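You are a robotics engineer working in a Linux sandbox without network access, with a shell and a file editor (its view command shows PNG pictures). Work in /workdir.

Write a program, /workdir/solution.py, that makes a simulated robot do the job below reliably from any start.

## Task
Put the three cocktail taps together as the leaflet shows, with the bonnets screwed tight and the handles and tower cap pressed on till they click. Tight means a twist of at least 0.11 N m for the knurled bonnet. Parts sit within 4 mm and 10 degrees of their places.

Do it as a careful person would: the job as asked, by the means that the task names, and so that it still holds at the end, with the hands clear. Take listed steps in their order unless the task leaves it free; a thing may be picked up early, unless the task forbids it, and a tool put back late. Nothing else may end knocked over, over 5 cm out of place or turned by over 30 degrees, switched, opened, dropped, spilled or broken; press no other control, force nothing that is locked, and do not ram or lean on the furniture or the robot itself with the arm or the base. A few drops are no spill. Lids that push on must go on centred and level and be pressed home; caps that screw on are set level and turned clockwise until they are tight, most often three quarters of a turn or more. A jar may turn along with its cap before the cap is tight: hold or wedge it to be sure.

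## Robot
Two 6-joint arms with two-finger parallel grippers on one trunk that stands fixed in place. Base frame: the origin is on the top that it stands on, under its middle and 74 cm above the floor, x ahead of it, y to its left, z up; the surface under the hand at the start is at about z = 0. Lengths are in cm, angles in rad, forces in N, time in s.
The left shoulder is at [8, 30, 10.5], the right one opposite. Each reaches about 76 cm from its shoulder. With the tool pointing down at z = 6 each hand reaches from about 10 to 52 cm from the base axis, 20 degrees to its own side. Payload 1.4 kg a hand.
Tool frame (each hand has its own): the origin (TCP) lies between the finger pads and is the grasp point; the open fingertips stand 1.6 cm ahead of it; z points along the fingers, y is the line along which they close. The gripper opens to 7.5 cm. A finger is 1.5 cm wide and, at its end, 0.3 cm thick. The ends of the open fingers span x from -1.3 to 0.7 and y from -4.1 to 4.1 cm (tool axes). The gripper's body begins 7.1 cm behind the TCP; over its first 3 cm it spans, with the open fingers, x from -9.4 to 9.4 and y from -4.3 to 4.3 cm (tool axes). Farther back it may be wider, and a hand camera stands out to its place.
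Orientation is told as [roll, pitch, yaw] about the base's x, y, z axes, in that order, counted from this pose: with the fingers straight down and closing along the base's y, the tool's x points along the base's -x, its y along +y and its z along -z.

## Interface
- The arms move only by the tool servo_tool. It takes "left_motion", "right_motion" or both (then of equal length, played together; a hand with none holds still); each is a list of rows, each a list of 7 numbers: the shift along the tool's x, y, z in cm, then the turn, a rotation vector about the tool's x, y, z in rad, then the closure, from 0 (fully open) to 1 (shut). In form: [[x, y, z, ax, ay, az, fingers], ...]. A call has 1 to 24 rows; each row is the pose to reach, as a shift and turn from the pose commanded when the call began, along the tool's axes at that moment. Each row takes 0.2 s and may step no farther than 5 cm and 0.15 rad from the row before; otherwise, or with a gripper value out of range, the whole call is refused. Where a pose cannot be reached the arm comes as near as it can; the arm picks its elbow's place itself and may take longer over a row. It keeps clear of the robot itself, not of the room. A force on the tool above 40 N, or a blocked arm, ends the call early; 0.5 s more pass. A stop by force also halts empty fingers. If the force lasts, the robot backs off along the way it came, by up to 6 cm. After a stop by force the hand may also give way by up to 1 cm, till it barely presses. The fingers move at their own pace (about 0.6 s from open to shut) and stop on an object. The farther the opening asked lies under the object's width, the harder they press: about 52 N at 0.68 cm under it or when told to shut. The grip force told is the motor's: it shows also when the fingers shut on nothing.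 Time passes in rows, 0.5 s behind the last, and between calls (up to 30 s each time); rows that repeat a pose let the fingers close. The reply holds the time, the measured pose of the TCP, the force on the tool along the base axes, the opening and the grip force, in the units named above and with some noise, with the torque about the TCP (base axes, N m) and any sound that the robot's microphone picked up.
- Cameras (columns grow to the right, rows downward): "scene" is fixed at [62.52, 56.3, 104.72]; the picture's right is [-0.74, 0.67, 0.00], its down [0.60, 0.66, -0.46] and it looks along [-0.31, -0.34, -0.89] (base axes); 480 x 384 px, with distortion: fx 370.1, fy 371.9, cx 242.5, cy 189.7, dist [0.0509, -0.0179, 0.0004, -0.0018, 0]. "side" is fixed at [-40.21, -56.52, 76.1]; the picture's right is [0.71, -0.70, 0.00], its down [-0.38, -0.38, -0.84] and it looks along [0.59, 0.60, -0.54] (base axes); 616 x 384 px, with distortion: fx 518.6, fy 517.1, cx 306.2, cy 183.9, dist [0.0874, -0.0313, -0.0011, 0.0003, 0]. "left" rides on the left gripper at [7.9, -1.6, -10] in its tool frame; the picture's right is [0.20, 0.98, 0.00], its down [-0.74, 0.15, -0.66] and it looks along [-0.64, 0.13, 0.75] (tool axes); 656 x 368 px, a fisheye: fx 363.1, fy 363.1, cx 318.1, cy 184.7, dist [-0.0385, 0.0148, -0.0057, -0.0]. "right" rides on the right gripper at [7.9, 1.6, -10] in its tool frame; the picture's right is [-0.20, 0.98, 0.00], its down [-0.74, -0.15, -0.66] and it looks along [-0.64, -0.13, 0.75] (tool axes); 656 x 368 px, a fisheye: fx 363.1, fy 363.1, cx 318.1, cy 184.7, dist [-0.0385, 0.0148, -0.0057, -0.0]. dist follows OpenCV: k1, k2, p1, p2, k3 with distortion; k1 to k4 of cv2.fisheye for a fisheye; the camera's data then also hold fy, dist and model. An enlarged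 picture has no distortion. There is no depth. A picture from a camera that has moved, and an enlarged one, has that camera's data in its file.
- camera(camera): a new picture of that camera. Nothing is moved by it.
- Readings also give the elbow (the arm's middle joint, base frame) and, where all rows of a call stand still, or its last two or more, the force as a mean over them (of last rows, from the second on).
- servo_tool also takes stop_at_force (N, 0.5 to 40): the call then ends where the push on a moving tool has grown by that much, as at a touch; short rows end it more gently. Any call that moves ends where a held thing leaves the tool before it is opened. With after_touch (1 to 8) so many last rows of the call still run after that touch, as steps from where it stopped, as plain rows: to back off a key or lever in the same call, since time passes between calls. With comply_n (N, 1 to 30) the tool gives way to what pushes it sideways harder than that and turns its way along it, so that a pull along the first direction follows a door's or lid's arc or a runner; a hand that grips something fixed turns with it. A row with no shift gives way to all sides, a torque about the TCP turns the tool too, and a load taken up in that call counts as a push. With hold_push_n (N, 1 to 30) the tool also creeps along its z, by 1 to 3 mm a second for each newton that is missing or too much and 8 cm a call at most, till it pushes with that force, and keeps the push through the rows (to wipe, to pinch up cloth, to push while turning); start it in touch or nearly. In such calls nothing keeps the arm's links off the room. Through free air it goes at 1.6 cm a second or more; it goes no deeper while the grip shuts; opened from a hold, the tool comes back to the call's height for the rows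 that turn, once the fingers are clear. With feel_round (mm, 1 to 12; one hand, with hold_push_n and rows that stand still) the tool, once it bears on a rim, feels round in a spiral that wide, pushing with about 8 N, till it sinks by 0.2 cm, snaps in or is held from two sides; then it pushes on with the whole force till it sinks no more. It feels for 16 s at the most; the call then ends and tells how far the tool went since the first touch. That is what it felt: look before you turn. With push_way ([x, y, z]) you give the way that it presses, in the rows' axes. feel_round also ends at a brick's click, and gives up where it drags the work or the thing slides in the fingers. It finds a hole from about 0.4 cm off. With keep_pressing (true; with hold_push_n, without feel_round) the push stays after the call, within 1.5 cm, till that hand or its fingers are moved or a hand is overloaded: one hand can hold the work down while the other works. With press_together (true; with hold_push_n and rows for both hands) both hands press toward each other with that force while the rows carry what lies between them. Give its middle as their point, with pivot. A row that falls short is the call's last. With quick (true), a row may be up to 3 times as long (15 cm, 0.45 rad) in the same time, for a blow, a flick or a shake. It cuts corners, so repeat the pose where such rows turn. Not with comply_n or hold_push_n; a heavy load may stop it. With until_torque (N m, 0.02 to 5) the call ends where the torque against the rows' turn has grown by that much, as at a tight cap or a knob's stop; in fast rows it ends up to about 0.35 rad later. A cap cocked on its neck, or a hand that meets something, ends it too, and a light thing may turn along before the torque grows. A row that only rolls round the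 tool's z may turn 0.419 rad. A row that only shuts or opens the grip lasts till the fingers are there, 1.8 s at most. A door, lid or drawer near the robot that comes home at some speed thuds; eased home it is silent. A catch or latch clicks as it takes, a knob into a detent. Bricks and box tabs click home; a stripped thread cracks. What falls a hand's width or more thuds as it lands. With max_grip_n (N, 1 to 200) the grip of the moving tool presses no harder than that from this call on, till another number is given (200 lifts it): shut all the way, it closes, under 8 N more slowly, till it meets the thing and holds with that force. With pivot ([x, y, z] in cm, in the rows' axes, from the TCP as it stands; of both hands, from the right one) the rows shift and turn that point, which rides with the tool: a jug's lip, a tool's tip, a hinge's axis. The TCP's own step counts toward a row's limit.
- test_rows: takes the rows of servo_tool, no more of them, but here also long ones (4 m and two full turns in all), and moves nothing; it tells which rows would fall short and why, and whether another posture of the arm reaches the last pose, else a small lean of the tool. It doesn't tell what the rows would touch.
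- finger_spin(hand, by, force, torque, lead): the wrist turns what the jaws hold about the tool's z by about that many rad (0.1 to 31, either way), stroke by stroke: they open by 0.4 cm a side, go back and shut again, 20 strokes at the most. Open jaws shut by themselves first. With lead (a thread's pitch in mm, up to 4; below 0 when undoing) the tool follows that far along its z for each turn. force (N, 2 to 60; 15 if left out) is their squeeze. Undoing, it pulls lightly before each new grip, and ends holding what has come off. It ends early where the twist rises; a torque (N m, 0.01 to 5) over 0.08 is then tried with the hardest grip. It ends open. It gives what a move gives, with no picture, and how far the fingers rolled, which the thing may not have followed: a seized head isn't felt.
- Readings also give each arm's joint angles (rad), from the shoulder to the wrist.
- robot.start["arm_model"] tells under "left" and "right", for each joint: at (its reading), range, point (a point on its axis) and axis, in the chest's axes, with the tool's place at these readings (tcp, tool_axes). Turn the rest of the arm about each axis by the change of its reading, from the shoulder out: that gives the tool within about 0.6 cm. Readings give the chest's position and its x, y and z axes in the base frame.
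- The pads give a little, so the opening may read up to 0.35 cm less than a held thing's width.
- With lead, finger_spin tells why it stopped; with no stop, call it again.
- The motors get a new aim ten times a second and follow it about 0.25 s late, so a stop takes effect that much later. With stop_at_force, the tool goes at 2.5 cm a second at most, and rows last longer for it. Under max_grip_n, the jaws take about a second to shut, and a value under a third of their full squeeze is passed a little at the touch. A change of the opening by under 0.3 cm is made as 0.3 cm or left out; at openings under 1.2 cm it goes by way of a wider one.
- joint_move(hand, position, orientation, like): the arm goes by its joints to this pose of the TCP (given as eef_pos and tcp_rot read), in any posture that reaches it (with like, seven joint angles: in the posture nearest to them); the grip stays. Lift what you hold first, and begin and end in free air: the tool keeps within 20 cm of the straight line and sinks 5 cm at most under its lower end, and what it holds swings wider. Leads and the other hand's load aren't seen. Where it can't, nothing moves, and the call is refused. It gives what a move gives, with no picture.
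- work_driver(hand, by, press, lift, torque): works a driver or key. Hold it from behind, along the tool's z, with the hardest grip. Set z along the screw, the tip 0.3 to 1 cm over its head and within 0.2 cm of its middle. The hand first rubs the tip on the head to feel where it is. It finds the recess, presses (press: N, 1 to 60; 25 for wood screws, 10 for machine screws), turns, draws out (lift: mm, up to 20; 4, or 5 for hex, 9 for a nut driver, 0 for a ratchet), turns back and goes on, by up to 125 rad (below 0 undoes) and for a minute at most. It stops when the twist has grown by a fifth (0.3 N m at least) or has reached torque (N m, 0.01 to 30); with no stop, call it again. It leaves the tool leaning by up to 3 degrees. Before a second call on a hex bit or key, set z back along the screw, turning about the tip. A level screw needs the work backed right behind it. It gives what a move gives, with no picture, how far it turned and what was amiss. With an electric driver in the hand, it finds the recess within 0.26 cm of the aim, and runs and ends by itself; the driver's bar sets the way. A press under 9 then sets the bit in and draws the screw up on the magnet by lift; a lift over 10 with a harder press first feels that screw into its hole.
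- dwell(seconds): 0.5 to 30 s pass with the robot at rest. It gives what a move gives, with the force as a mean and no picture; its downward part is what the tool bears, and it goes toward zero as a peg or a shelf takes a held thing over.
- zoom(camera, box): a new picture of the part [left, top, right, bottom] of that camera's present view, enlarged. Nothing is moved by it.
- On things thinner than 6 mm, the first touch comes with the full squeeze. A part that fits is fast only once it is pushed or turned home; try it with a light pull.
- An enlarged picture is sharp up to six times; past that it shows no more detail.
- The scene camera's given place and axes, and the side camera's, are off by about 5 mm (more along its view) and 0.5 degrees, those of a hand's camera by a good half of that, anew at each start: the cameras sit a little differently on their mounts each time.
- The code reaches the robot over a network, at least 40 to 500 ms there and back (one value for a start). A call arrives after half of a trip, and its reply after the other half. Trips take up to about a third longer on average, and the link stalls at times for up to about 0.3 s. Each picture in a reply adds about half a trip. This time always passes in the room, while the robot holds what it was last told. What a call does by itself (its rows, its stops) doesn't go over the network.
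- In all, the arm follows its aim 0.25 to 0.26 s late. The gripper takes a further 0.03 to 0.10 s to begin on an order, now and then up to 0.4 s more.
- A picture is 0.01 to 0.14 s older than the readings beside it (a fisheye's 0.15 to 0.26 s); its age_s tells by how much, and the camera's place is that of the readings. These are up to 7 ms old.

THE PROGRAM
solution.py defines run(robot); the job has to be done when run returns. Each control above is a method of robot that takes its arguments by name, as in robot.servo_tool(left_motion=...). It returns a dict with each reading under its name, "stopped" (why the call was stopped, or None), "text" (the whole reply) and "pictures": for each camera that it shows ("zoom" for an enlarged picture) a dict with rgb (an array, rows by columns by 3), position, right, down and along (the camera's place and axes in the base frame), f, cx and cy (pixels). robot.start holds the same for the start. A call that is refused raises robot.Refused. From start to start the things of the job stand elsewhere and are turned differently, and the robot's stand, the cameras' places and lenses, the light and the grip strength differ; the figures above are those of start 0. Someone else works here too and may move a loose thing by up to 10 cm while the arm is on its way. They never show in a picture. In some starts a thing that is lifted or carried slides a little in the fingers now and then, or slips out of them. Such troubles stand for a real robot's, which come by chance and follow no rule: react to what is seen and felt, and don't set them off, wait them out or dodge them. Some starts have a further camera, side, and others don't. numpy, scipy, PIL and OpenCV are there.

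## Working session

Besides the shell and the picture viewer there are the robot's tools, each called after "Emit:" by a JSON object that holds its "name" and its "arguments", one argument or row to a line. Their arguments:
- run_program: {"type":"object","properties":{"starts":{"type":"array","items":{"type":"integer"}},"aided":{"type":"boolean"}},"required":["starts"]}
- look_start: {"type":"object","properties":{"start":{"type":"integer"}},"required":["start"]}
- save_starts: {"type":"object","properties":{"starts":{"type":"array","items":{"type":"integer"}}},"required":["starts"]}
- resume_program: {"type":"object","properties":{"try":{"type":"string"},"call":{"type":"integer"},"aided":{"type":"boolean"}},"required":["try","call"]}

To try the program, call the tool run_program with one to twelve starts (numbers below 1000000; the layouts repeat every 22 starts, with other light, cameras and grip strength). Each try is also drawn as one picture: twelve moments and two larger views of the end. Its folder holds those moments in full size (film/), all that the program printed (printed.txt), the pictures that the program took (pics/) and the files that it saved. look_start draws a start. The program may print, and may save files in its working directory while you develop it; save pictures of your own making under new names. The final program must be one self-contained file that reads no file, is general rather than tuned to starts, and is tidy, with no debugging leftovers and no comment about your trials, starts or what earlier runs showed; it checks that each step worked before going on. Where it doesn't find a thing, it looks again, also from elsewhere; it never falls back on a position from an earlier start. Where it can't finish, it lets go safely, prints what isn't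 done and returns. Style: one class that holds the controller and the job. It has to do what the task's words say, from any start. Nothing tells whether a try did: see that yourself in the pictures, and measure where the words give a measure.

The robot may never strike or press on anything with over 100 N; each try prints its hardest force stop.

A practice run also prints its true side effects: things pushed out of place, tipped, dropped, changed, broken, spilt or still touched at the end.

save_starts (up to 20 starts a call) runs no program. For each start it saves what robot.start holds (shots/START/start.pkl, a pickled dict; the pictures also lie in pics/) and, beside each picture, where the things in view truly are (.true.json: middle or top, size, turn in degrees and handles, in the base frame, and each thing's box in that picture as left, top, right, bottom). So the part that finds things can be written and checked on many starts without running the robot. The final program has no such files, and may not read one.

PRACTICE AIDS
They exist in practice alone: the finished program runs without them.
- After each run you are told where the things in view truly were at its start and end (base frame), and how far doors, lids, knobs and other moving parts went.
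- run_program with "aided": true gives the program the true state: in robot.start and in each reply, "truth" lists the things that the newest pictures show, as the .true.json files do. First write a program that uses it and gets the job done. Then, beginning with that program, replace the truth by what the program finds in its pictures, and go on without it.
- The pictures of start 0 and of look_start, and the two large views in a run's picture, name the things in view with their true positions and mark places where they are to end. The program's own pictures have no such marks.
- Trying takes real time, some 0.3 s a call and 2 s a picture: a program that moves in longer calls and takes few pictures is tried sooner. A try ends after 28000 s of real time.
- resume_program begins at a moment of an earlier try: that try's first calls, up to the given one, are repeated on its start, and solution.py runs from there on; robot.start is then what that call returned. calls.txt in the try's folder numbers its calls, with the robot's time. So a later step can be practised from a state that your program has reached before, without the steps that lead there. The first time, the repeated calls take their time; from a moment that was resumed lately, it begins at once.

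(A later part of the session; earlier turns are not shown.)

```bash
cd /workdir && cat src/e_more.py
```

```text
    # ------------------------------------------------------------ finding the loose things

    def solids(self, but=()):
        return [S for thing in self.things if not thing.lost and not any(thing is b for b in but)
                for S in moved(self.pose_of(thing), SHAPES[thing.kind].solids)]

    def occupied(self, points, things):
        """Which points lie within the outline of a thing or of the robot's stand, seen from above."""
        return np.any([distance(points * [1, 1, 0] + 0.1 * Z, self.room) < 0]
                      + [covers(thing, points) for thing in things if not thing.lost], 0)

    def floors(self, points, thing):
        """How high a missing thing would lie at each of the points; NaN where it cannot be, or be told from another."""
        taken = self.occupied(points, []) | (norm((points - self.stand[:3, 3])[:, :2], axis=1) < 6.5)
        heights = np.where(taken, np.nan, 0)
        for other in self.things:
            if other.lost or other.pose[2, 3] > 10:
                continue
            if thing.fell and thing.kind not in FLAT and other.kind in TOPS:
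                heights = np.maximum(heights, covers(other, points) * (other.pose[2, 3] + TOPS[other.kind]))
            elif not thing.fell and RANK.get(other.kind, 0) <= RANK.get(thing.kind, 99):
                heights[covers(other, points)] = np.nan
        return heights.round(1)

    def inspect(self, camera, thing, reach, aim=None, known=False):
        """Looks closely at a thing. Gives its pose, if it shows within reach of where it should be."""
        middle, size = shift(*middle_of(thing.kind, thing.pose)), np.ptp(BOUNDS[thing.kind], axis=0).max()
        view = self.look(camera, middle[:3, 3] if aim is None else aim,
                         norm(np.ptp(BOUNDS[thing.kind], axis=0)) / 2 + reach, [thing])
        yaws = (0,) if is_round(thing.kind, thing.pose) else (0, -4, 4)
        poses = [middle @ turn(2, a * DEG) @ inv(middle) @ thing.pose for a in yaws]
        if thing.fell and not known:
            poses += [propped(thing.kind, pose, out, rise) for pose in poses for out in (X, -X, Y, -Y)
                      for rise in ((1, 2, 3) if thing.kind in FLAT else (0.7, 1.5)) if rise < size / 4.5]
        lean = 0.04 if thing.fell else 0.01
        seen = track(SHAPES[thing.kind], poses, view, reach, [1, 1, 0.3, lean, lean, 0.1 if len(yaws) > 1 else 1e-4],
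                     inv(thing.pose) @ middle, True, 180 if thing.pose[2, 2] < 0.7 and not known else 12 * thing.fell)
        match, paint, share = PROOF[thing.kind]
        seen.sure = seen.match > match - 0.05 and seen.share > 0.2 if known \
            else seen.match > match and seen.paint >= paint and seen.share > share and self.stands_out(thing, seen)
        return seen

    @staticmethod
    def stands_out(thing, seen):
        """Whether a small fallen thing shows by edges of its own, not by those of what it lies on."""
        return not thing.fell or thing.kind in FLAT or seen.own > 0.36

    def scan(self, view, thing, count):
        """The likeliest poses in a view of a missing thing."""
        kind, spots, found = thing.kind, SPOTS.reshape(-1, 3), []
        size = np.ptp(BOUNDS[kind], axis=0)[:2].max()
        step = np.clip(size / 16, 0.3, 1.5)
        half = step * round(min(20, 0.2 * view.pose[2, 3] / step))
        floors = self.floors(spots, thing)
        shown = shows(view, spots + np.outer(np.nan_to_num(floors) + 1, Z)).reshape(SPOTS.shape[:2])
        floors[~maximum_filter(shown, 1 + 2 * int(size / 9)).ravel()] = np.nan
        for floor, rest in product(np.unique(floors[floors > -1]), RESTS[kind] if thing.fell else [np.eye(4)]):
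            mask = maximum_filter(np.pad((floors == floor).reshape(SPOTS.shape[:2]), 1), 1 + 2 * thing.fell)
            yaws = range(-32, 33, 8) if kind == "leaflet" else (0,) if is_round(kind, rest) \
                else range(0, 171 if kind in FLAT else 353, 8)
            rest = shift(*-middle_of(kind, rest)[:2] * thing.fell) @ rest
            poses = [shift(*tile + floor * Z) @ turn(2, a * DEG) @ rest for a in yaws
                     for tile in np.unique(np.round(spots[floors == floor] / (2 * half)), axis=0) * 2 * half]

            def allowed(places):
                return mask[tuple(np.clip((places[:, :2] - TABLE[0]) / 2 + 1.5, 0, np.add(SPOTS.shape[:2], 1))
                                  .astype(int).T)]

            found += search(SHAPES[kind], poses, [altered(view, screens=[])], square(half, step), step,
                            count + 4 * thing.fell, max(2, size / 4), allowed, BOUNDS[kind].mean(0) * thing.fell)
        if thing.fell:
            found = [(self.merit(view, thing, M, step), M) for score, M, _ in found if score > 0.15]
        found.sort(key=lambda place: -place[0])
        return [M for score, M, *_ in found[:count] if score > (0 if thing.fell else LIKELY[kind])]

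    def merit(self, view, thing, pose, step):
        """How far above doubt it is that a view shows a fallen thing within a step of a pose."""
        s, middle = SHAPES[thing.kind], shift(*middle_of(thing.kind, pose))
        widths = np.geomspace(1 + step * view.f / norm((middle - view.pose)[:3, 3]), 0.9, 4)
        seen = judged(s, fit(s, pose, [view], [0.5, 0.5, 0.2, 0.03, 0.03, 0.1], widths, inv(pose) @ middle), view)
        edges_found = seen.match if thing.kind in FLAT else seen.match / 2 + seen.own * 0.6
        return (edges_found + 0.3 * seen.paint - 0.4) * min(seen.share, 0.8) * self.possible(thing, seen.pose)

    def outlooks(self, cameras, thing, near, radius, count):
        """Views of where a thing may lie about a point, each of where earlier ones showed least."""
        spots = SPOTS[::2, ::2].reshape(-1, 3)
        spots = spots + np.outer(self.floors(spots, thing) + 1, Z)
        spots = spots[spots[:, 2] > 0]
        need = np.exp(-np.square(norm(spots[:, :2] - near[:2], axis=1) / radius))
        around = np.exp(-np.square(cdist(spots, spots) / 12))
        for n in range(count):
            middle = spots[(around @ need).argmax()]
            for camera in cameras(middle):
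                view = self.look(camera, middle, min(radius, 22))
                need[shows(view, spots)] *= 0.3
                yield view
            need[norm(spots - middle, axis=1) < 9] *= 0.5

    def overhead(self, point):
        """Brings the camera of a free hand high over a point. Gives its arm, if one gets there."""
        options = []
        for arm in self.arms:
            if arm.held is None:
                q, eyes = self.viewpoints(arm, point, 26, 45, alone=True)
                options += [(eye[2] / norm(eye - point) - norm((p - self.joints(arm)) * LEVERS) / 400, arm, p)
                            for p, eye in zip(q, eyes[:, :3, 3]) if not hidden(point[None], eye, self.solids())[0]]
        if not options:
            return []
        _, arm, q = max(options, key=lambda option: option[0])
        self.go_and_look(arm, q)
        return [arm]

    def go_and_look(self, arm, q):
        self.use(arm)
        arm.drift = np.eye(4)
        self.travel(arm, q)
        self.open_to(arm, 7.5)

    def missing(self, kinds):
        return [thing for thing in self.things if thing.lost and thing.kind in kinds]

    def panoramas(self, cameras):
        return (self.look(camera, np.array([0, 0, 8.0]), 99) for camera in cameras)

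    def search_views(self, views, kinds=LIKELY, confirming=True):
        """Goes through views till no thing of these kinds is missing."""
        while self.missing(kinds) and (view := next(views, None)):
            for kind in kinds:
                wanted = self.missing([kind])
                for M in self.scan(view, wanted[-1], len(wanted) + 2) if wanted else ():
                    if wanted and self.possible(wanted[-1], M):
                        seen = self.inspect(view.camera, altered(wanted[-1], pose=M), 1 if kind in ROUND else 5)
                        if seen.sure:
                            self.doubts += [(wanted[-1], wanted[-1].pose, seen)] * (kind != "leaflet")
                            self.note(wanted.pop(), seen)
            if confirming:
                self.confirm()

    def note(self, thing, seen):
        """Takes a find down. Less striking things that were thought to stand at that place are missing again."""
        thing.pose, thing.lost = seen.pose if thing.fell else levelled(seen.pose, 0), False
        thing.tumbled |= thing.fell
        for other in self.things:
            if RANK.get(other.kind, 0) > RANK.get(thing.kind, 99) and not (other.lost or other.done or thing.fell):
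                other.lost = covers(thing, other.pose[None, :3, 3])[0]

    def confirm(self):
        """Looks from elsewhere at the things that have shown only once. Those that do not show again are missing."""
        self.doubts.sort(key=lambda doubt: doubt[2].pose[1, 3])
        while self.doubts:
            thing, before, first = self.doubts[-1]
            if not thing.lost:
                reach = 1 if first.view.camera.name in SIDE else 3
                seen = self.inspect(self.face(thing, first.view.pose[:3, 3]), thing, reach, None, True)
                off = norm(middle_of(thing.kind, seen.pose) - middle_of(thing.kind, thing.pose))
                seen.sure &= not thing.fell or seen.share > 0.45 and seen.match > PROOF[thing.kind][0] - 0.02
                thing.pose, thing.lost = before, True
                if seen.sure and off < reach + (1 if thing.kind in FLAT else 0.4) and self.possible(thing, seen.pose) \
                        and self.stands_out(thing, seen):
                    self.note(thing, seen)
                    if thing.kind == "stocked rack":
                        self.unpack(thing, (first, seen))
            self.doubts.pop()

    def possible(self, thing, pose):
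        """Whether a thing seen at a pose is not another that is known, nor the rim of the tray's seat."""
        off, middle = inv(STEPS[0][0][1]) @ pose, middle_of(thing.kind, pose)[None]
        inside = thing.fell and distance(middle + 0.3 * Z, self.solids([thing]))[0] < 0
        return self.floors(middle, thing)[0] > -1 and not inside \
            and not (thing.kind == "tray" and norm(off[:2, 3]) < 2.5 and abs(off[0, 0]) > 0.99 and off[2, 3] < -0.25)

    def unpack(self, rack, sights):
        """Takes down what stands in the rack, the badges by their colours."""
        holders = [shift(0, y, 1.4) for y in RACK_ROW]
        colours = max(permutations(BADGES), key=lambda order: sum(
            painted(SHAPES[colour], seen.pose @ at, seen.view)[0]
            for colour, at in zip(order, holders) for seen in sights))
        rack.kind = "rack"
        for colour, at in zip(colours, holders):
            self.things += [thing_at(kind, rack.pose @ at @ shift(x, 0, z))
                            for kind, x, z in ((colour, 0, 0), ("handle", 5.2, 0), ("lever", -5.2, -0.9))]

    def survey(self, attempt):
        """Finds all things, and meanwhile learns where the hands truly are."""
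        middle, small = np.array([-10.0, 0, 0]), thing_at("bonnet", None)
        self.search_views(self.panoramas(self.cameras), list(LIKELY)[:4], False)
        self.search_views(self.outlooks(lambda point: self.cameras, small, middle, 40, 5), LIKELY, False)
        low, behind = block((-99, -99, 0), (99, 99, 10)), block((9, -99, 0), (99, 99, 28))
        for arm in self.arms:
            self.unseen = [low] + [behind] * len(self.missing(["leaflet"]))
            self.gauge_camera(arm)
            self.gauge_arm(arm)
        self.unseen = [low] + [behind] * len(self.missing(["leaflet"]))
        self.confirm()
        self.search_views(self.outlooks(self.overhead, small, middle, 40, 24))
        self.unseen = [behind] * len(self.missing(["leaflet"]))

    def find_again(self, thing):
        """Looks for a thing that is not where it was: there again, near there, then all over the table."""
        near = np.array([-10.0, 0, 0]) if thing.pose is None else thing.pose[:3, 3] * [1, 1, 0]
        self.unseen.append(block((-99, -99, 0), (99, 99, 9)))
        if thing.pose is not None and not thing.fell:
            seen = self.inspect(self.face(thing), thing, 1, None, True)
            if seen.sure:
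                thing.pose, thing.lost = seen.pose, False
        for cameras, radius, count in ((self.overhead, 14, 4), (lambda point: self.cameras, 14, 2),
                                       (self.overhead, 40, 14), (lambda point: self.cameras, 40, 5)):
            thing.fell |= thing.kind not in LIKELY and thing.lost
            self.search_views(self.outlooks(cameras, thing, near, radius, count), [thing.kind])
        self.unseen.pop()
        if thing.lost:
            thing.fell = thing.kind in PARTS
            raise Setback("the %s was not found" % thing.kind)
```

```bash
cd /workdir && cat src/d_motion.py
```

```text
Setback = RuntimeError      # a step did not go as planned and has to be tried anew
TROUBLES = (Setback, ValueError)


class TapAssembly:
    """The controller of the two arms and the job."""

    def __init__(self, robot):
        self.robot = robot
        self.reply = robot.start
        self.random = np.random.default_rng(0)
        self.sounds = []
        self.stand = np.eye(4)      # the robot's base frame in the world
        self.cameras = [Record(name=name, lens=picture)
                        for name, picture in robot.start["pictures"].items() if name not in SIDE]
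        self.things = []
        self.piece = None           # the thing that is being mounted
        self.todo = sum(STEPS, [])
        self.room = []
        self.unseen = []            # where things may stand that are not found yet
        self.doubts = []            # finds that have shown only once: (thing, its pose before, the sight)
        self.arms = []
        for hand in SIDE:
            arm = Record(name=hand, lens=robot.start["pictures"][hand], width=7.5, squeeze=None, held=None,
                         flaws=USUAL_FLAWS, sights=[], drift=np.eye(4), barred=[])
            arm.read = read_pose(robot.start, hand)
            arm.eye = inv(self.footing(arm) @ arm.read) @ make_view(arm.lens).pose      # the camera in the tool frame
            self.arms.append(arm)

    # ------------------------------------------------------------ where the arms truly are

    @staticmethod
    def footing(arm):
        return shift(6, 30 * SIDE[arm.name])

    def foot(self, arm, flaws):
        return arm.drift @ self.stand @ self.footing(arm) @ twist(flaws[:6])

    @staticmethod
    def bend(q, flaws):
        """How far the joints truly stand from their readings: offsets, and sag under the links' weight."""
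        return np.r_[0, flaws[6:11]] + gravity_torques(q) @ (np.eye(4, 6, 1) * flaws[11:, None])

    def frames(self, arm, q, flaws=None):
        flaws = arm.flaws if flaws is None else flaws
        foot = self.foot(arm, flaws)
        return [foot @ F for F in chain(q + self.bend(q, flaws))]

    @staticmethod
    def joints(arm):
        return solve_joints(arm.read)

    @staticmethod
    def within_limits(q):
        return bool(((q > LIMITS[0] - 0.005) & (q < LIMITS[1] + 0.005)).all())

    def tool(self, arm):
        return self.frames(arm, self.joints(arm))[6]

    def joints_for(self, arm, poses):
        """The readings at which the tool truly stands at these poses."""
        true = q = solve_joints(inv(self.foot(arm, arm.flaws)) @ poses)
        for _ in range(2):
            q = true - self.bend(q, arm.flaws)
        return q

    def learn(self, arm, view, seen, truly, doubt):
        """Refits the arm's flaws, given that a thing that truly stands at a pose, within doubt, was seen."""
        cover = inv(seen.info + np.diag([0.01] * 3 + [1.0] * 3)) + np.diag(np.square(doubt))
        arm.sights.append((view.joints, inv(self.frames(arm, view.joints)[6]) @ seen.pose, inv(truly),
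                           inv(np.linalg.cholesky(cover))))
        q, in_tool, back, weight = (np.array(v) for v in zip(*arm.sights))

        def misfit(flaws):
            off = weight @ untwist(back @ self.frames(arm, q, flaws)[6] @ in_tool)[..., None]
            return np.r_[off.ravel(), (flaws - USUAL_FLAWS) / FLAW_SPREAD]

        arm.flaws = least_squares(misfit, arm.flaws, x_scale=FLAW_SPREAD, loss="soft_l1", f_scale=2, max_nfev=20).x

    # ------------------------------------------------------------ keeping clear

    def balls(self, arm, q, width, load=None):
        """Middles (posture, ball, xyz) and radii of the balls that make up an arm and its load."""
        F = self.frames(arm, q)
        groups = [(6, hand_balls(arm.name, width))] + [(i, np.array(b)) for i, b in LINK_BALLS.items()]
        if load is not None:
            points = HULLS[load.kind]
            cell = max(np.ptp(points, axis=0).max() / 12, 0.7)
            points = apply(load.grip, points[np.unique(np.round(points / cell), axis=0, return_index=True)[1]])
            groups.append((6, np.c_[points, np.full(len(points), 0.1)]))
        middles = [b[:, :3] @ np.swapaxes(F[i][:, :3, :3], 1, 2) + F[i][:, None, :3, 3] for i, b in groups]
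        return np.concatenate(middles, 1), np.concatenate([b[:, 3] for _, b in groups])

    def gaps(self, arm, q, width, load=None, but=(), finesse=1.0, alone=False):
        """For each posture, the arm's gaps to its joints' limits, to itself, to the room, to where things are unseen,
        to the things and to the other arm. The fingers' gaps count finesse times."""
        wrist = SHOULDER[0] + np.sin(q[:, 1:4].cumsum(1)) @ [UPPER_ARM, FOREARM, WRIST]
        spare = np.minimum(np.minimum(q - LIMITS[0], LIMITS[1] - q).min(1), 0.4 * q[:, 2] ** 2)
        gaps = np.tile(np.nan_to_num(np.minimum(150 * spare - 4, wrist - 4), nan=-9.0), (6, 1))
        ok = gaps[0] > -5
        if not ok.any():
            return gaps
        middles, radii = self.balls(arm, q[ok], width, load)
        far = np.array([middles[..., 2], *np.full((3, *middles.shape[:2]), 99.0)])
        for i, S in [(0, S) for S in self.room] + [(1, S) for S in self.unseen]:
            far[i] = np.minimum(far[i], (middles @ S[:, :3].T - S[:, 3]).max(2))
        for thing in self.things:
            if thing.lost or thing is arm.held or any(thing is b for b in but):
                continue
            local = apply(inv(thing.pose), middles)
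            lo, hi = BOUNDS[thing.kind]
            near = np.maximum(lo - local, local - hi).max(2) < radii + 3
            if near.any():
                far[2, near] = np.minimum(far[2, near], distance(local[near], SHAPES[thing.kind].solids))
        for other in self.arms:
            if other is not arm and not alone:
                their, sizes = self.balls(other, self.joints(other)[None], other.width, other.held)
                near = np.maximum(their[0].min(0) - middles, middles - their[0].max(0)).max(2) < 12
                far[3, near] = (cdist(middles[near], their[0]) - sizes - 2).min(1, initial=99)
        far -= radii
        far[..., :FINGER_BALLS] *= finesse
        upper = np.flatnonzero(radii == LINK_BALLS[1][0][3])
        hand = middles[:, FINGER_BALLS:upper[0], None] - middles[:, None, upper]
        own = (norm(hand, axis=3) - radii[FINGER_BALLS:upper[0], None] - radii[upper]).min((1, 2))
        gaps[1:, ok] = [np.minimum(own, 2 * leeway(arm.name, q[ok]) - 0.3), *far.min(2)]
        return gaps

    def route(self, arm, start, goal):
        """Postures between which the arm goes freely from start to goal."""
        ends = np.array([start, goal])
        if not self.within_limits(goal):
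            raise Setback("a pose is out of the %s arm's reach" % arm.name)
        slack = self.gaps(arm, ends, arm.width, arm.held) - 0.15
        slack = np.maximum(slack.min(0), np.minimum(slack, 0.5))
        barred = [q for q in arm.barred if not near_any(q, ends)]

        def blocked(q):
            need = np.minimum((slack[:, None] + 0.12 * norm((q[:, None] - ends) * LEVERS, axis=2)).min(2), 2.2)
            return (self.gaps(arm, q, arm.width, arm.held) < need).any(0) | near_any(q, barred)

        def free(path):
            return not blocked(spaced(path, 1.5)).any()

        def toll(q):
            """A way counts more where it raises or tips a load."""
            if not arm.held:
                return np.ones(len(q))
            load = self.frames(arm, np.vstack([ends, q]))[6] @ arm.held.grip
            return 1 + np.maximum(load[2:, 2, 3] - load[:2, 2, 3].max() - 3, 0) / 3 \
                + 5 * norm(load[2:, :3, 2] - load[1, :3, 2], axis=1)

        def effort(path):
            q = spaced(path, 4)
            return norm(np.diff(q, axis=0) * LEVERS, axis=1) @ np.convolve(toll(q), (1, 1), "valid")

        if free(ends):
            return ends
        q, ways = ends, []
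        for wide in (0.15, 0.3, *[0.6] * 14):
            more = self.scatter(arm, ends, wide)
            q = np.vstack([q, more[~blocked(more)]])
            path = cheapest_way(q, toll(q), free)
            ways += [] if path is None else [path]
            if ways and (toll(ways[-1]).max() < 2.5 or len(ways) > 7):
                break
        if not ways:
            raise Setback("no free way for the %s arm" % arm.name)
        path = min(ways, key=effort)
        least = effort(path)
        for _ in range(20 * len(path)):         # takes out detours, of all joints or of some
            q = spaced(path, 5)
            i, j = np.sort(self.random.choice(len(q), 2, replace=False))
            some = self.random.random(6) < self.random.choice((0.3, 1))
            part = np.where(some, np.linspace(q[i], q[j], j + 1 - i), q[i:j + 1])
            other = np.vstack([q[:i], part, q[j + 1:]])
            if effort(other) < 0.98 * least and free(part):
                path, least = other, effort(other)
        return path

    def scatter(self, arm, ends, wide, count=1000):
        """Postures about the way between two. In many of them a load is only shifted and turned level."""
        share = self.random.uniform(-0.1, 1.1, (count, 1)).clip(0, 1)
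        noise = self.random.normal(size=(count, 6)) * wide
        q = ends[0] + share * (ends[1] - ends[0]) + noise * self.random.random((count, 1)) * 1.5
        if arm.held:
            way = line(*self.frames(arm, ends)[6] @ arm.held.grip)
            way = way[(share[:, 0] * (len(way) - 1)).astype(int)]
            loads = turn(2, 2.5 * noise[:, 3]) @ way
            loads[:, :3, 3] = way[:, :3, 3] + noise[:, :3] * [22, 22, 6] + 2 * Z
            q = np.vstack([q[:count // 3], self.joints_for(arm, loads @ inv(arm.held.grip))])
        return q[np.isfinite(q).all(1)]

    # ------------------------------------------------------------ moving

    def call(self, name, **arguments):
        try:
            reply = getattr(self.robot, name)(**arguments)
        except self.robot.Refused as refusal:
            raise Setback("the robot refused a call: %s" % refusal) from None
        if "t" in reply:
            self.reply = reply
            for arm in self.arms:
                arm.read = read_pose(reply, arm.name)
        self.sounds += [line for line in reply["text"].splitlines() if line.startswith("heard")]
        return reply

    def play(self, arm, poses, **options):
        """Sends poses in the arm's own frame as rows. Gives why the arm stopped short, if it did."""
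        closure = 1 - (arm.width if arm.squeeze is None else arm.squeeze) / 7.5
        aim = arm.read
        poses = [P for A, B in zip([aim, *poses], poses) for P in line(A, B, 4.5, 0.145)[1:]]
        for i in range(0, len(poses), 24):
            rows = [[*map(float, untwist(inv(aim) @ P)), float(closure)] for P in poses[i:i + 24]]
            reply = self.call("servo_tool", **{arm.name + "_motion": rows}, **options)
            aim = poses[i:i + 24][-1]
            stop = reply["stopped"] or next((k for k in reply if "out of reach" in k), None)
            if arm.held and self.reply[arm.name + "_width"] < arm.held.hold.width / 2:
                thing, arm.held = arm.held, None
                thing.pose, thing.lost, thing.fell = shift(*(thing.pose + 2 * self.tool(arm))[:3, 3] / 3), True, True
                raise Setback("the %s slipped out of the fingers" % thing.kind)
            if stop:
                return stop
        return None

    def travel(self, arm, goal):
        """Goes to a posture by a free way."""
        self.swing(arm, self.route(arm, self.joints(arm), goal))

    def swing(self, arm, path):
        q = spaced(path, 0.3)
        poses = chain(q)[6]
        steps = untwist(inv(poses[:-1]) @ poses[1:])
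        way = np.r_[0, np.maximum(norm(steps[:, :3], axis=1) / 3.0, norm(steps[:, 3:], axis=1) / 0.11).cumsum()]
        marks = np.linspace(0, way[-1], 2 + int(way[-1]))[1:]
        rows = list(poses[np.searchsorted(way, marks - 1e-9)])
        stop = self.play(arm, rows + rows[-1:] * 2)
        if stop:
            ahead = norm((q - self.joints(arm)) * LEVERS, axis=1).argmin() + 12
            arm.barred.append(q[min(ahead, len(q) - 1)])
            raise Setback("the %s arm stopped on its way: %s" % (arm.name, stop))

    def slide(self, arm, goal, step=1.0, rest=2, **options):
        """Moves the tool straight to a pose in the world. Gives why it stopped short, if it did."""
        way = self.joints_for(arm, line(self.tool(arm), goal, 0.2))[1:]
        end = next(filter(self.within_limits, way[::-1]), self.joints(arm))
        rows = list(line(arm.read, chain(end)[6], step, 0.06)[1:])
        return self.play(arm, rows + rows[-1:] * rest, **options) or "out of reach" * (not self.within_limits(way[-1]))

    def open_to(self, arm, width):
        if arm.squeeze is not None or abs(width - arm.width) > 0.05:
            arm.width, arm.squeeze = width, None
            self.play(arm, [arm.read] * 2)
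```

```bash
cd /workdir && cat src/c_shapes.py
```

```text
# ---------------------------------------------------------------- the things

def fingers(width):
    """The gripper's fingers in the tool frame."""
    tip, corner = ($t0x, 0, $t0z), ($b0x, 0, $b0z)
    back = [($a0x, $a0y, $a0z), ($a1x, $a1y, $a1z), ($a2x, $a2y, $a2z)]
    slant = [($b1x, $b1y, $b1z), ($b2x, $b2y, $b2z)]
    pieces = ([tip, corner, *back[:2], slant[0], (0.45, 0, -0.7), (-0.6, 0.15, 1.5), (-2.4, 0.05, -0.6)],
              [*back[1:], slant[1], (0.45, 0, -0.7), (-2.4, 0.05, -0.6), (0.4, 0.4, -6), (0.4, 2.4, -6),
               (-7, 0.6, -6), (-7, 2.3, -6)])
    finger = shape(solids=[ConvexHull(p).equations * [1, 1, 1, -1] for p in pieces],
                   lines=[(tip, corner), (tip, back[0]), back[:2], back[1:], slant])
    hand = joined(*[(np.diag([1, k, 1, 1]) @ shift(y=width / 2), finger) for k in (1, -1)])
    hand.solids.append(block((-9.7, -6.3, -12), (1.1, 6.3, -6.0)))
    return hand


FINGERTIPS = edges(fingers(0), Z, 0.15)[0]


def touching(poses, spot, way):
    """Shifts tool poses so that the shut fingertips come down to a spot's height and up to it along a way.
    Also gives how far above their lowest point they touch."""
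    skin = FINGERTIPS @ np.swapaxes(poses[:, :3, :3], 1, 2)
    lowest = skin[..., 2].min(1)
    ahead = np.where(skin[..., 2] < lowest[:, None] + 1.05, skin @ way, -9)
    first = ahead > ahead.max(1, keepdims=True) - 0.03
    touch = (skin * first[..., None]).sum(1) / first.sum(1)[:, None]
    poses = poses.copy()
    poses[:, :3, 3] = spot - np.c_[touch[:, :2], lowest]
    return poses, touch[:, 2] - lowest


TAPS = (7.8, 0.0, -7.8)
NECK_X, NECK_Z, SLOT_X, SLOT_Z, COLUMN_Z, SEAT_X, PLATE_Z = $fx, 19.4, $sx, $sz, $colz, $seatx, 0.6
BADGES, FLAT, ROUND = ("red", "orange", "green"), ("tray", "grate"), ("cap", "lever", "bush", "bonnet", "handle")
RACK_ROW = (7.0, 0.0, -7.0)


def tower_shape():
    top = [(-4.8, y, 18.5) for y in (-9.8, -5.5, -2.5, 2.5, 5.5, 9.8)]
    sides = [(x, y, 16.6) for x in (-6.6, -3.0) for y in (-10, -5, -3, 3, 5, 10)]
    column = [(2.6 * np.cos(a), 2.6 * np.sin(a), z) for a in np.arange(6) * 60 * DEG for z in (4, 10)]
    body = shape(
        solids=[cone($cr, 0, $cr, COLUMN_Z, 20), block((-3.2, -1.6, 15), (-1, 1.6, 18.4))]
        + moved(shift(SEAT_X), walls(5.08, 12.59, 0.4, $seatz)),
        lines=frame(SEAT_X - $seata, SEAT_X + $seata, -$seatb, $seatb, $seatz),
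        rings=[ring(Z * COLUMN_Z, $cr), ring(Z * COLUMN_Z, $cri), ring(Z * $footz, $fr)]
        + [ring((x, y, PLATE_Z), 0.48) for x in ($wx0, $wx1) for y in ($wy, -$wy)],
        cones=[(Z * 2, Z * 19.9, $cr, $cr)],
        paint=[("brass", p) for p in top + sides + column]
        + [("dark", (x, y, PLATE_Z)) for x in (-15, -9, 1) for y in (-10, -5, 5, 10)])
    tap = shape(
        solids=[block((SLOT_X - $sw, -$sl, 18), (SLOT_X + $sw, $sl, SLOT_Z)),
                rod((NECK_X, 0, 16.5), (NECK_X, 0, NECK_Z), $fro, 12), rod((-6.5, 0, 16.4), (-11.4, 0, 16.4), 1.2),
                rod((-6.5, 0, 16.4), (-7.7, 0, 16.4), 1.6), rod((-11.2, 0, 16.4), (-12.5, 0, 15.3), 0.9, 6),
                rod((-12.6, 0, 15.6), (-13.07, 0, 12.3), 0.55, 8)],
        lines=frame(SLOT_X - $hw, SLOT_X + $hw, -$hl, $hl, SLOT_Z)
        + frame(SLOT_X - $sw, SLOT_X + $sw, -$sl, $sl, SLOT_Z),
        rings=[ring((NECK_X, 0, NECK_Z), r) for r in ($fro, $fri)],
        cones=[((NECK_X, 0, 17.7), (NECK_X, 0, NECK_Z - 0.1), $fro, $fro),
               (($sp0x, 0, 14.4), ($sp1x, 0, 12.6), $sp0r, $sp0r)])
    bar = rounded(($bx0, -$by, $bz0), ($bx1, $by, $bz1), $br)
    plate = rounded(($px0, -$py, $pz0), ($px1, $py, PLATE_Z), $pr)
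    return joined(*[(np.eye(4), s) for s in (body, bar, plate)], *[(shift(y=y), tap) for y in TAPS])


def badge_shape(colour):
    disc = lathe([(0, -$dt), ($dr, -$dt), ($dr, $dt), (0, $dt)],
                 [(colour, (x, y, z)) for x, y in ((1.5, 0), (-1.5, 0), (1.2, 1.2), (-1.2, -1.2)) for z in (0.4, -0.4)])
    tab = shape(solids=[block((-0.25, -$tabw, 0), (0.25, $tabw, 1.7))],
                lines=[((x, y, 0.2), (x, y, 1.6)) for x in (-0.25, 0.25) for y in (-$tabw, $tabw)]
                + frame(-$tabt, $tabt, -$tabb, $tabb, $tabz))
    middle = shift(z=$dz) @ turn(1, np.pi / 2)
    return altered(joined((middle, disc), (np.eye(4), tab)), disc=middle)


def rack_shape():
    board = shape(solids=[block((-$rx0, -$ry, 0), ($rx1, $ry, 1.4))],
                  lines=frame(-$rx0, $rx1, -$ry, $ry, 1.4) + frame(-$rx2, $rx3, -$ry2, $ry2, 0),
                  paint=[("wood", (x, y, 1.4)) for x in (-6, -2.7, 2.7, 6) for y in (-9.5, -3.5, 3.5, 9.5)])
    holder = shape(solids=[block((-0.75, -1.45, 1.4), (0.75, 1.45, $holdz))])
    return joined((np.eye(4), board), *[(shift(y=y), holder) for y in RACK_ROW])


def tray_shape():
    a, b, h = $traya, $trayb, 2.2

    def sides(a, b, z):
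        return [((x, 0.6 - b, z), (x, b - 0.6, z)) for x in (a, -a)] \
            + [((0.6 - a, y, z), (a - 0.6, y, z)) for y in (b, -b)]

    return shape(solids=[block((-a, -b, 0), (a, b, 0.15)), *walls(a, b, 0.15, h)],
                 lines=sides($rima, $rimb, h) + sides(a, b, $trayl),
                 soft=frame(-$trayc, $trayc, -$trayd, $trayd, 0.15))


def grate_shape():
    a, b, h = $ga, $gb, $gh
    bars = shape(solids=[block((-a, -b, 0.8), (a, b, h))]
                 + [block((x - 0.2, -b, 0), (x + 0.2, b, h)) for x in (a - 0.2, 0.2 - a)],
                 lines=frame(-a, a, -b, b, h) + [((x, -b, 0), (x, b, 0)) for x in (a, -a)]
                 + [((-3.5, y + d, h), (3.5, y + d, h)) for y in np.linspace(-$gs, $gs, 18) for d in ($gw, -$gw)],
                 paint=[("dark", (x, y, h)) for x in (-3, 0, 3) for y in np.linspace(-10.5, 10.5, 8)])
    tab = rounded((-$gta, -$gtb, h), ($gta, $gtb, $gtz), 0.1)
    return altered(joined((np.eye(4), bars), (shift(y=$gty), tab), (shift(y=-$gty), tab)), pitch=2 * $gs / 17)


def band(colour, r, *heights):
    """Paint all round a turned shape."""
    return [(colour, (r * np.cos(a), r * np.sin(a), z)) for a in np.arange(6) * 60 * DEG for z in heights]


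def leaflet_shape():
    corners = [(0, -21, 0.3), (0, 21, 0.3), (14.85, 21, 26), (14.85, -21, 26)]
    return shape(solids=[ConvexHull(corners + [(17, 21, 0), (17, -21, 0)]).equations * [1, 1, 1, -1]],
                 lines=zip(corners, corners[1:] + corners[:1]),
                 paint=[("white", (14.85 * k, y, 0.4 + 25.7 * k)) for k in (0.03, 0.5, 0.97) for y in (-20, -9, 9, 20)])


SHAPES = {
    "leaflet": leaflet_shape(),
    "tower": tower_shape(), "rack": rack_shape(), "tray": tray_shape(), "grate": grate_shape(),
    **{colour: badge_shape(colour) for colour in BADGES},
    "cap": lathe([(0, 0), ($c0r, 0), ($c0r, $c0z), ($c1r, $c0z), ($c1r, $c1z), ($c2r, $c2z), (0.5, $c3z), (0, $c3z)],
                 band("brass", 1.7, 2.7) + band("brass", 2.7, 1.4)),
    "lever": lathe([(0, 0), ($l0r, 0), ($l1r, $l1z), ($l1r, $l2z), ($l2r, $l3z), ($l2r, $l4z), ($l3r, 4.6), (0, 4.6)]),
    "bush": lathe([(0, 0), ($ur, 0), ($ur3, $uz), ($ur2, $uH), ($uh, $uH), ($uh, 0.9)],
                  [("white", (x, y, 1.0)) for x in (-0.5, 0.5) for y in (-0.5, 0.5)]),
    "bonnet": lathe([(0, 0), ($nr, 0), ($nr, $nz), ($nr2, 2.2), ($nh, 2.2), ($nh, 2.0)], [("dark", Z * 2.2)]),
    "handle": lathe([(0, 0), ($h0r, 0), ($h0r, $h0z), ($h1r, $h0z), ($h2r, $h2z), ($h3r, $h3z), ($h4r, $h4z),
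                     ($h5r, $h5z), (0.3, 8.2), (0, 8.2)], band("brown", 1.1, 4.5, 6, 7.2)),
}
SHAPES["stocked rack"] = joined((np.eye(4), SHAPES["rack"]), *[
    (shift(x, y, 1.4), altered(SHAPES[kind], paint=[])) for y in RACK_ROW
    for x, kind in ((0, "red"), (5.2, "handle"))])
HULLS = {kind: hull(s, 1.5) for kind, s in SHAPES.items()}
BOUNDS = {kind: np.percentile(hull(s, 0.2), (0, 100), axis=0) + [[-0.5], [0.5]] for kind, s in SHAPES.items()}
# How a thing may lie once it has fallen, and how high the tops are on which it may land.
RESTS = {kind: [toppled(SHAPES[kind], a * DEG) for a in angles] for kind, angles in {
    "tray": (0,), "grate": (0,), "cap": (0, 90, 180), "bonnet": (0, 90, 180), "bush": (0, 90), "lever": (0, 94.4),
    "handle": (0, 86.6), **dict.fromkeys(BADGES, (0, 90))}.items()}
TOPS = {"tower": PLATE_Z, "rack": 1.4, "tray": 0.15, "grate": 1.5}
# What a fit has to reach to count: the share of its edges found, its colours, and the share of it that shows.
PROOF = {"leaflet": (0.72, 0.4, 0.5), "stocked rack": (0.68, 0.35, 0.55), "grate": (0.7, 0, 0.45),
         "tray": (0.7, 0, 0.6), "cap": (0.65, 0.5, 0.45), "bush": (0.6, 0.5, 0.7), "bonnet": (0.52, 0, 0.75),
         "lever": (0.5, 0, 0.5), "handle": (0.6, 0, 0.5), **dict.fromkeys(BADGES, (0.55, 0.3, 0.5))}
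# The things on the table, the most striking first, and the score from which a place is worth a closer look.
LIKELY = {"leaflet": 0.4, "stocked rack": 0.38, "grate": 0.42, "tray": 0.42, "cap": 0.42, "bush": 0.55, "bonnet": 0.25}
RANK = {kind: i for i, kind in enumerate(LIKELY)}
TABLE = np.array([[-46.0, -52.0], [32.0, 58.0]])       # the top about the tower; walls stand behind and to the left
SPOTS = np.mgrid[TABLE[0, 0]:TABLE[1, 0] + 1:2, TABLE[0, 1]:TABLE[1, 1] + 1:2, 0:1][..., 0].transpose(1, 2, 0)


def thing_at(kind, pose):
    return Record(kind=kind, pose=pose, lost=pose is None, fell=False, tumbled=False, shoves=[], placed=False,
                  done=False)


def is_round(kind, pose):
    """Whether a thing at a pose is the same however it is turned on the table."""
    return kind in ROUND and abs(pose[2, 2]) > 0.7


def alike(kind, pose):
    """The poses at which a thing lies as it does at the given one."""
    poses = pose @ turn(2, np.arange(0, 360, 10 if kind in ROUND else 180) * DEG)
    if kind == "bush" and pose[2, 2] < 0.7:
        return np.vstack([poses, poses @ shift(z=1) @ turn(1, np.pi)])
    return poses[:1] if kind in BADGES and pose[2, 2] > 0.7 else poses


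def covers(thing, points):
    """Which points lie within the outline of a thing, seen from above."""
    back = inv(levelled(thing.pose, 0))
    outer, local = apply(back @ thing.pose, HULLS[thing.kind])[:, :2], apply(back, points)[:, :2]
    return ((local > outer.min(0) - 0.5) & (local < outer.max(0) + 0.5)).all(1)


def propped(kind, pose, out, rise, overhang=0.0):
    """The pose of a lying thing once that side of it which lies toward out rests on something."""
    flat = levelled(pose, 0)
    points = apply(inv(flat) @ pose, HULLS[kind])
    hinge = out * (points @ out).min() + Z * points[:, 2].min()
    slope = np.arctan(rise / (np.ptp(points @ out) - overhang))
    return flat @ twist(np.r_[hinge, np.cross(out, Z) * slope]) @ shift(*-hinge) @ inv(flat) @ pose


def middle_of(kind, pose):
    return apply(pose, BOUNDS[kind].mean(0))


def pushes(kind, pose):
    """Where a fingertip can move a thing along, which way it presses there, and the ways it can then go.
    On a flat top it drags the thing."""
    flat = levelled(pose, 0)[:3, :3]
    ways = turn(2, np.arange(12) * 30 * DEG)[:, :3, :3] @ flat
    points = apply(pose, hull(SHAPES[kind], 0.3))
    foot = np.r_[middle_of(kind, pose)[:2], points[:, 2].min() + 0.1]
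    sides = [(apply(pose, spot), flat @ way) for spot, way in PARTS[kind].faces] or [
        (foot + R[:, 0] * local[np.abs(local[:, 1]) < 1, 0].min(), R[:, 0])
        for R, local in zip(ways, (points - foot) @ ways)]
    tops = [apply(pose, (x, y, 1.5)) for x in (-3.1, 3.1) for y in (-10.2, 10.2) if kind == "grate"]
    if kind in BADGES and abs(pose[2, 2]) < 0.3:
        tops = [apply(pose, 4 * Z) + 0.3 * Z]
    return [(spot, way, [way]) for spot, way in sides] + [(spot, -Z, ways[:, :, 0]) for spot in tops]


def pushed(kind, pose, spot, way, step=1.5):
    """The poses that a thing goes through as a spot on it is moved along, step by step."""
    while True:
        lever = (spot - middle_of(kind, pose)) * [1, 1, 0]
        angle = np.cross(lever, way)[2] * step / (GYRATION ** 2 + lever @ lever)
        pose, spot = shift(*spot + step * way) @ turn(2, angle) @ shift(*-spot) @ pose, spot + step * way
        yield pose


def holds(spot, width, tilts, best, yaws=(0,), bite=0.1, floor=0.12, margin=2.2, cost=0.0, out=0 * X):
    """Ways to hold a thing, with the fingers reaching past a spot on it by bite, but no lower than floor.
    out leads away from the thing where it is held by a wall."""
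    ways = []
    for tilt, yaw in product(tilts, yaws):
        pose = shift(*spot) @ pointing(tilt, yaw) @ shift(-np.clip(tilt / 100, -0.3, 0.15), 0, bite - 1.6)
        lowest = apply(pose, [(0.6, 0, 1.6), (-0.65, 0, 1.5), (-1.3, 0, 0.7)])[:, 2].min()
        ways.append(Record(pose=shift(z=max(floor - lowest, 0)) @ pose, width=width, opening=min(width + margin, 7.5),
                           cost=cost + 0.03 * abs(tilt - best), out=out, low=False))
    return ways


def rescue(kind, height, width, yaws=(0, 180), margin=2.2):
    """Ways to pick up a thing that has fallen over, at a height on its axis."""
    return [altered(hold, pose=inv(rest) @ hold.pose, low=spot[2] < 1)
            for rest in RESTS[kind][1:] for spot in [apply(rest, height * Z)]
            for hold in holds(spot, width, range(-50, 55, 10), 0, yaws, min(spot[2], 1.2), 0.08, margin)]


def both_sides(ways):
    return ways + [altered(hold, pose=turn(2, np.pi) @ hold.pose, out=-hold.out) for hold in ways]


def faces(spots, normal, thickness):
    """Where a wall, and its like at the other side of a thing, can be pushed: (spot, way)."""
    return [(np.multiply(spot, (k, k, 1)) - way * thickness / 2, way)
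            for spot in spots for k in (1, -1) for way in (normal, -normal)]


def part(holds, squeeze, depth, lift, rescue=(), aside=0.0, faces=(), click=False, snug=None):
    """depth: how far it goes in, the last of that snugly. lift: how far it is raised to be carried.
    aside: how far beside its place it is set down, to be pushed there."""
    return Record(holds=holds, squeeze=squeeze, depth=depth, snug=snug or depth, lift=lift, rescue=list(rescue),
                  aside=aside, faces=faces, click=click)


GYRATION = 7.0      # how far from their middle the friction of the tray and the grate acts
LOW, STEEP = range(-30, 50, 10), (-40, -30, -20, -10, 0, 10, *range(20, 65, 5), 70)
PARTS = {
    "tray": part(both_sides(holds((0, 11.87, 0), 0.35, LOW, 10, (0, 180), floor=0.65, cost=0.5, out=Y)
                            + [hold for y in (0, -8, 8) for hold in holds(
                                (4.37, y, 0), 0.35, LOW, 10, (90, -90), floor=0.65, cost=abs(y) / 5, out=X)]),
                 200, 0.63, 3.0, aside=3.7,
                 faces=faces([(4.35, y, 1.15) for y in (0, -3, 3, -9, 9)], X, 0.3) + faces([(0, 11.85, 1.15)], Y, 0.3)),
    "grate": part(both_sides(holds((0, 11, 1.85), 1.05, LOW, 15, (0, 180), floor=1.7, out=Y)), 200, 1.8, 3.0, aside=4.0,
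                  faces=faces([(0, 11, 2.1)], Y, 1.04) + faces([(0, 11, 2.1)], X, 2.4)
                  + faces([(0, 1, 0.75), (0, 10, 0.75)], X, 8.1)),
    "cap": part(holds(0.9 * Z, 5.4, STEEP, 20), 60, 0.95, 3.0, rescue("cap", 1.5, 5.4), click=True),
    "lever": part(holds(2.4 * Z, 0.8, range(15, 80, 5), 25, bite=0.3), 40, 1.6, 3.6, rescue("lever", 2.9, 0.8)),
    "bush": part(holds(0.38 * Z, 1.9, (*STEEP, 57), 25), 25, 3.0, 4.4, rescue("bush", 0.65, 1.9)),
    "bonnet": part(holds(0.4 * Z, 2.9, STEEP, 25) + holds(1.2 * Z, 2.9, (56, 58), 25), 40, 3.3, 4.9,
                   rescue("bonnet", 1.0, 2.9), snug=1.5),
    "handle": part(holds(5.2 * Z, 2.36, range(25, 75, 5), 35, bite=0.6), 60, 1.5, 4.0, rescue("handle", 5.8, 2.36),
                   click=True),
    **dict.fromkeys(BADGES, part(
        holds(3.6 * Z, 0.62, range(25, 75, 5), 35, (90, -90), cost=2.5)
        + [altered(hold, pose=shift(z=-0.9) @ hold.pose)
           for hold in holds(4.0 * Z, 5.0, range(25, 95, 5), 35, (0, 180), 1.4, margin=1.3)],
        40, 1.4, 3.6, rescue("red", 4.0, 5.0, (0, 25, -25, 45, -45, 180, 155, -155, 135, -135), 1.6)))}

# The leaflet's steps, each a list of parts with their places.
TAP_PARTS = {"lever": 17.8, "bush": 19.4, "bonnet": 19.1, "handle": 20.9}
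THREAD = 0.5        # how far a bonnet sinks as it is screwed down
STROKE_STEP = 7.5 * DEG
STEPS = [[("tray", shift(SEAT_X, 0, PLATE_Z))], [("grate", shift(SEAT_X, 0, 1.0))], [("cap", shift(z=19.0))],
         [(colour, shift(SLOT_X, y, 18.6)) for colour, y in zip(BADGES, TAPS)]] \
    + [[(kind, shift(NECK_X, y, z)) for y in taps] for taps in (TAPS[:1], TAPS[1:]) for kind, z in TAP_PARTS.items()]
```

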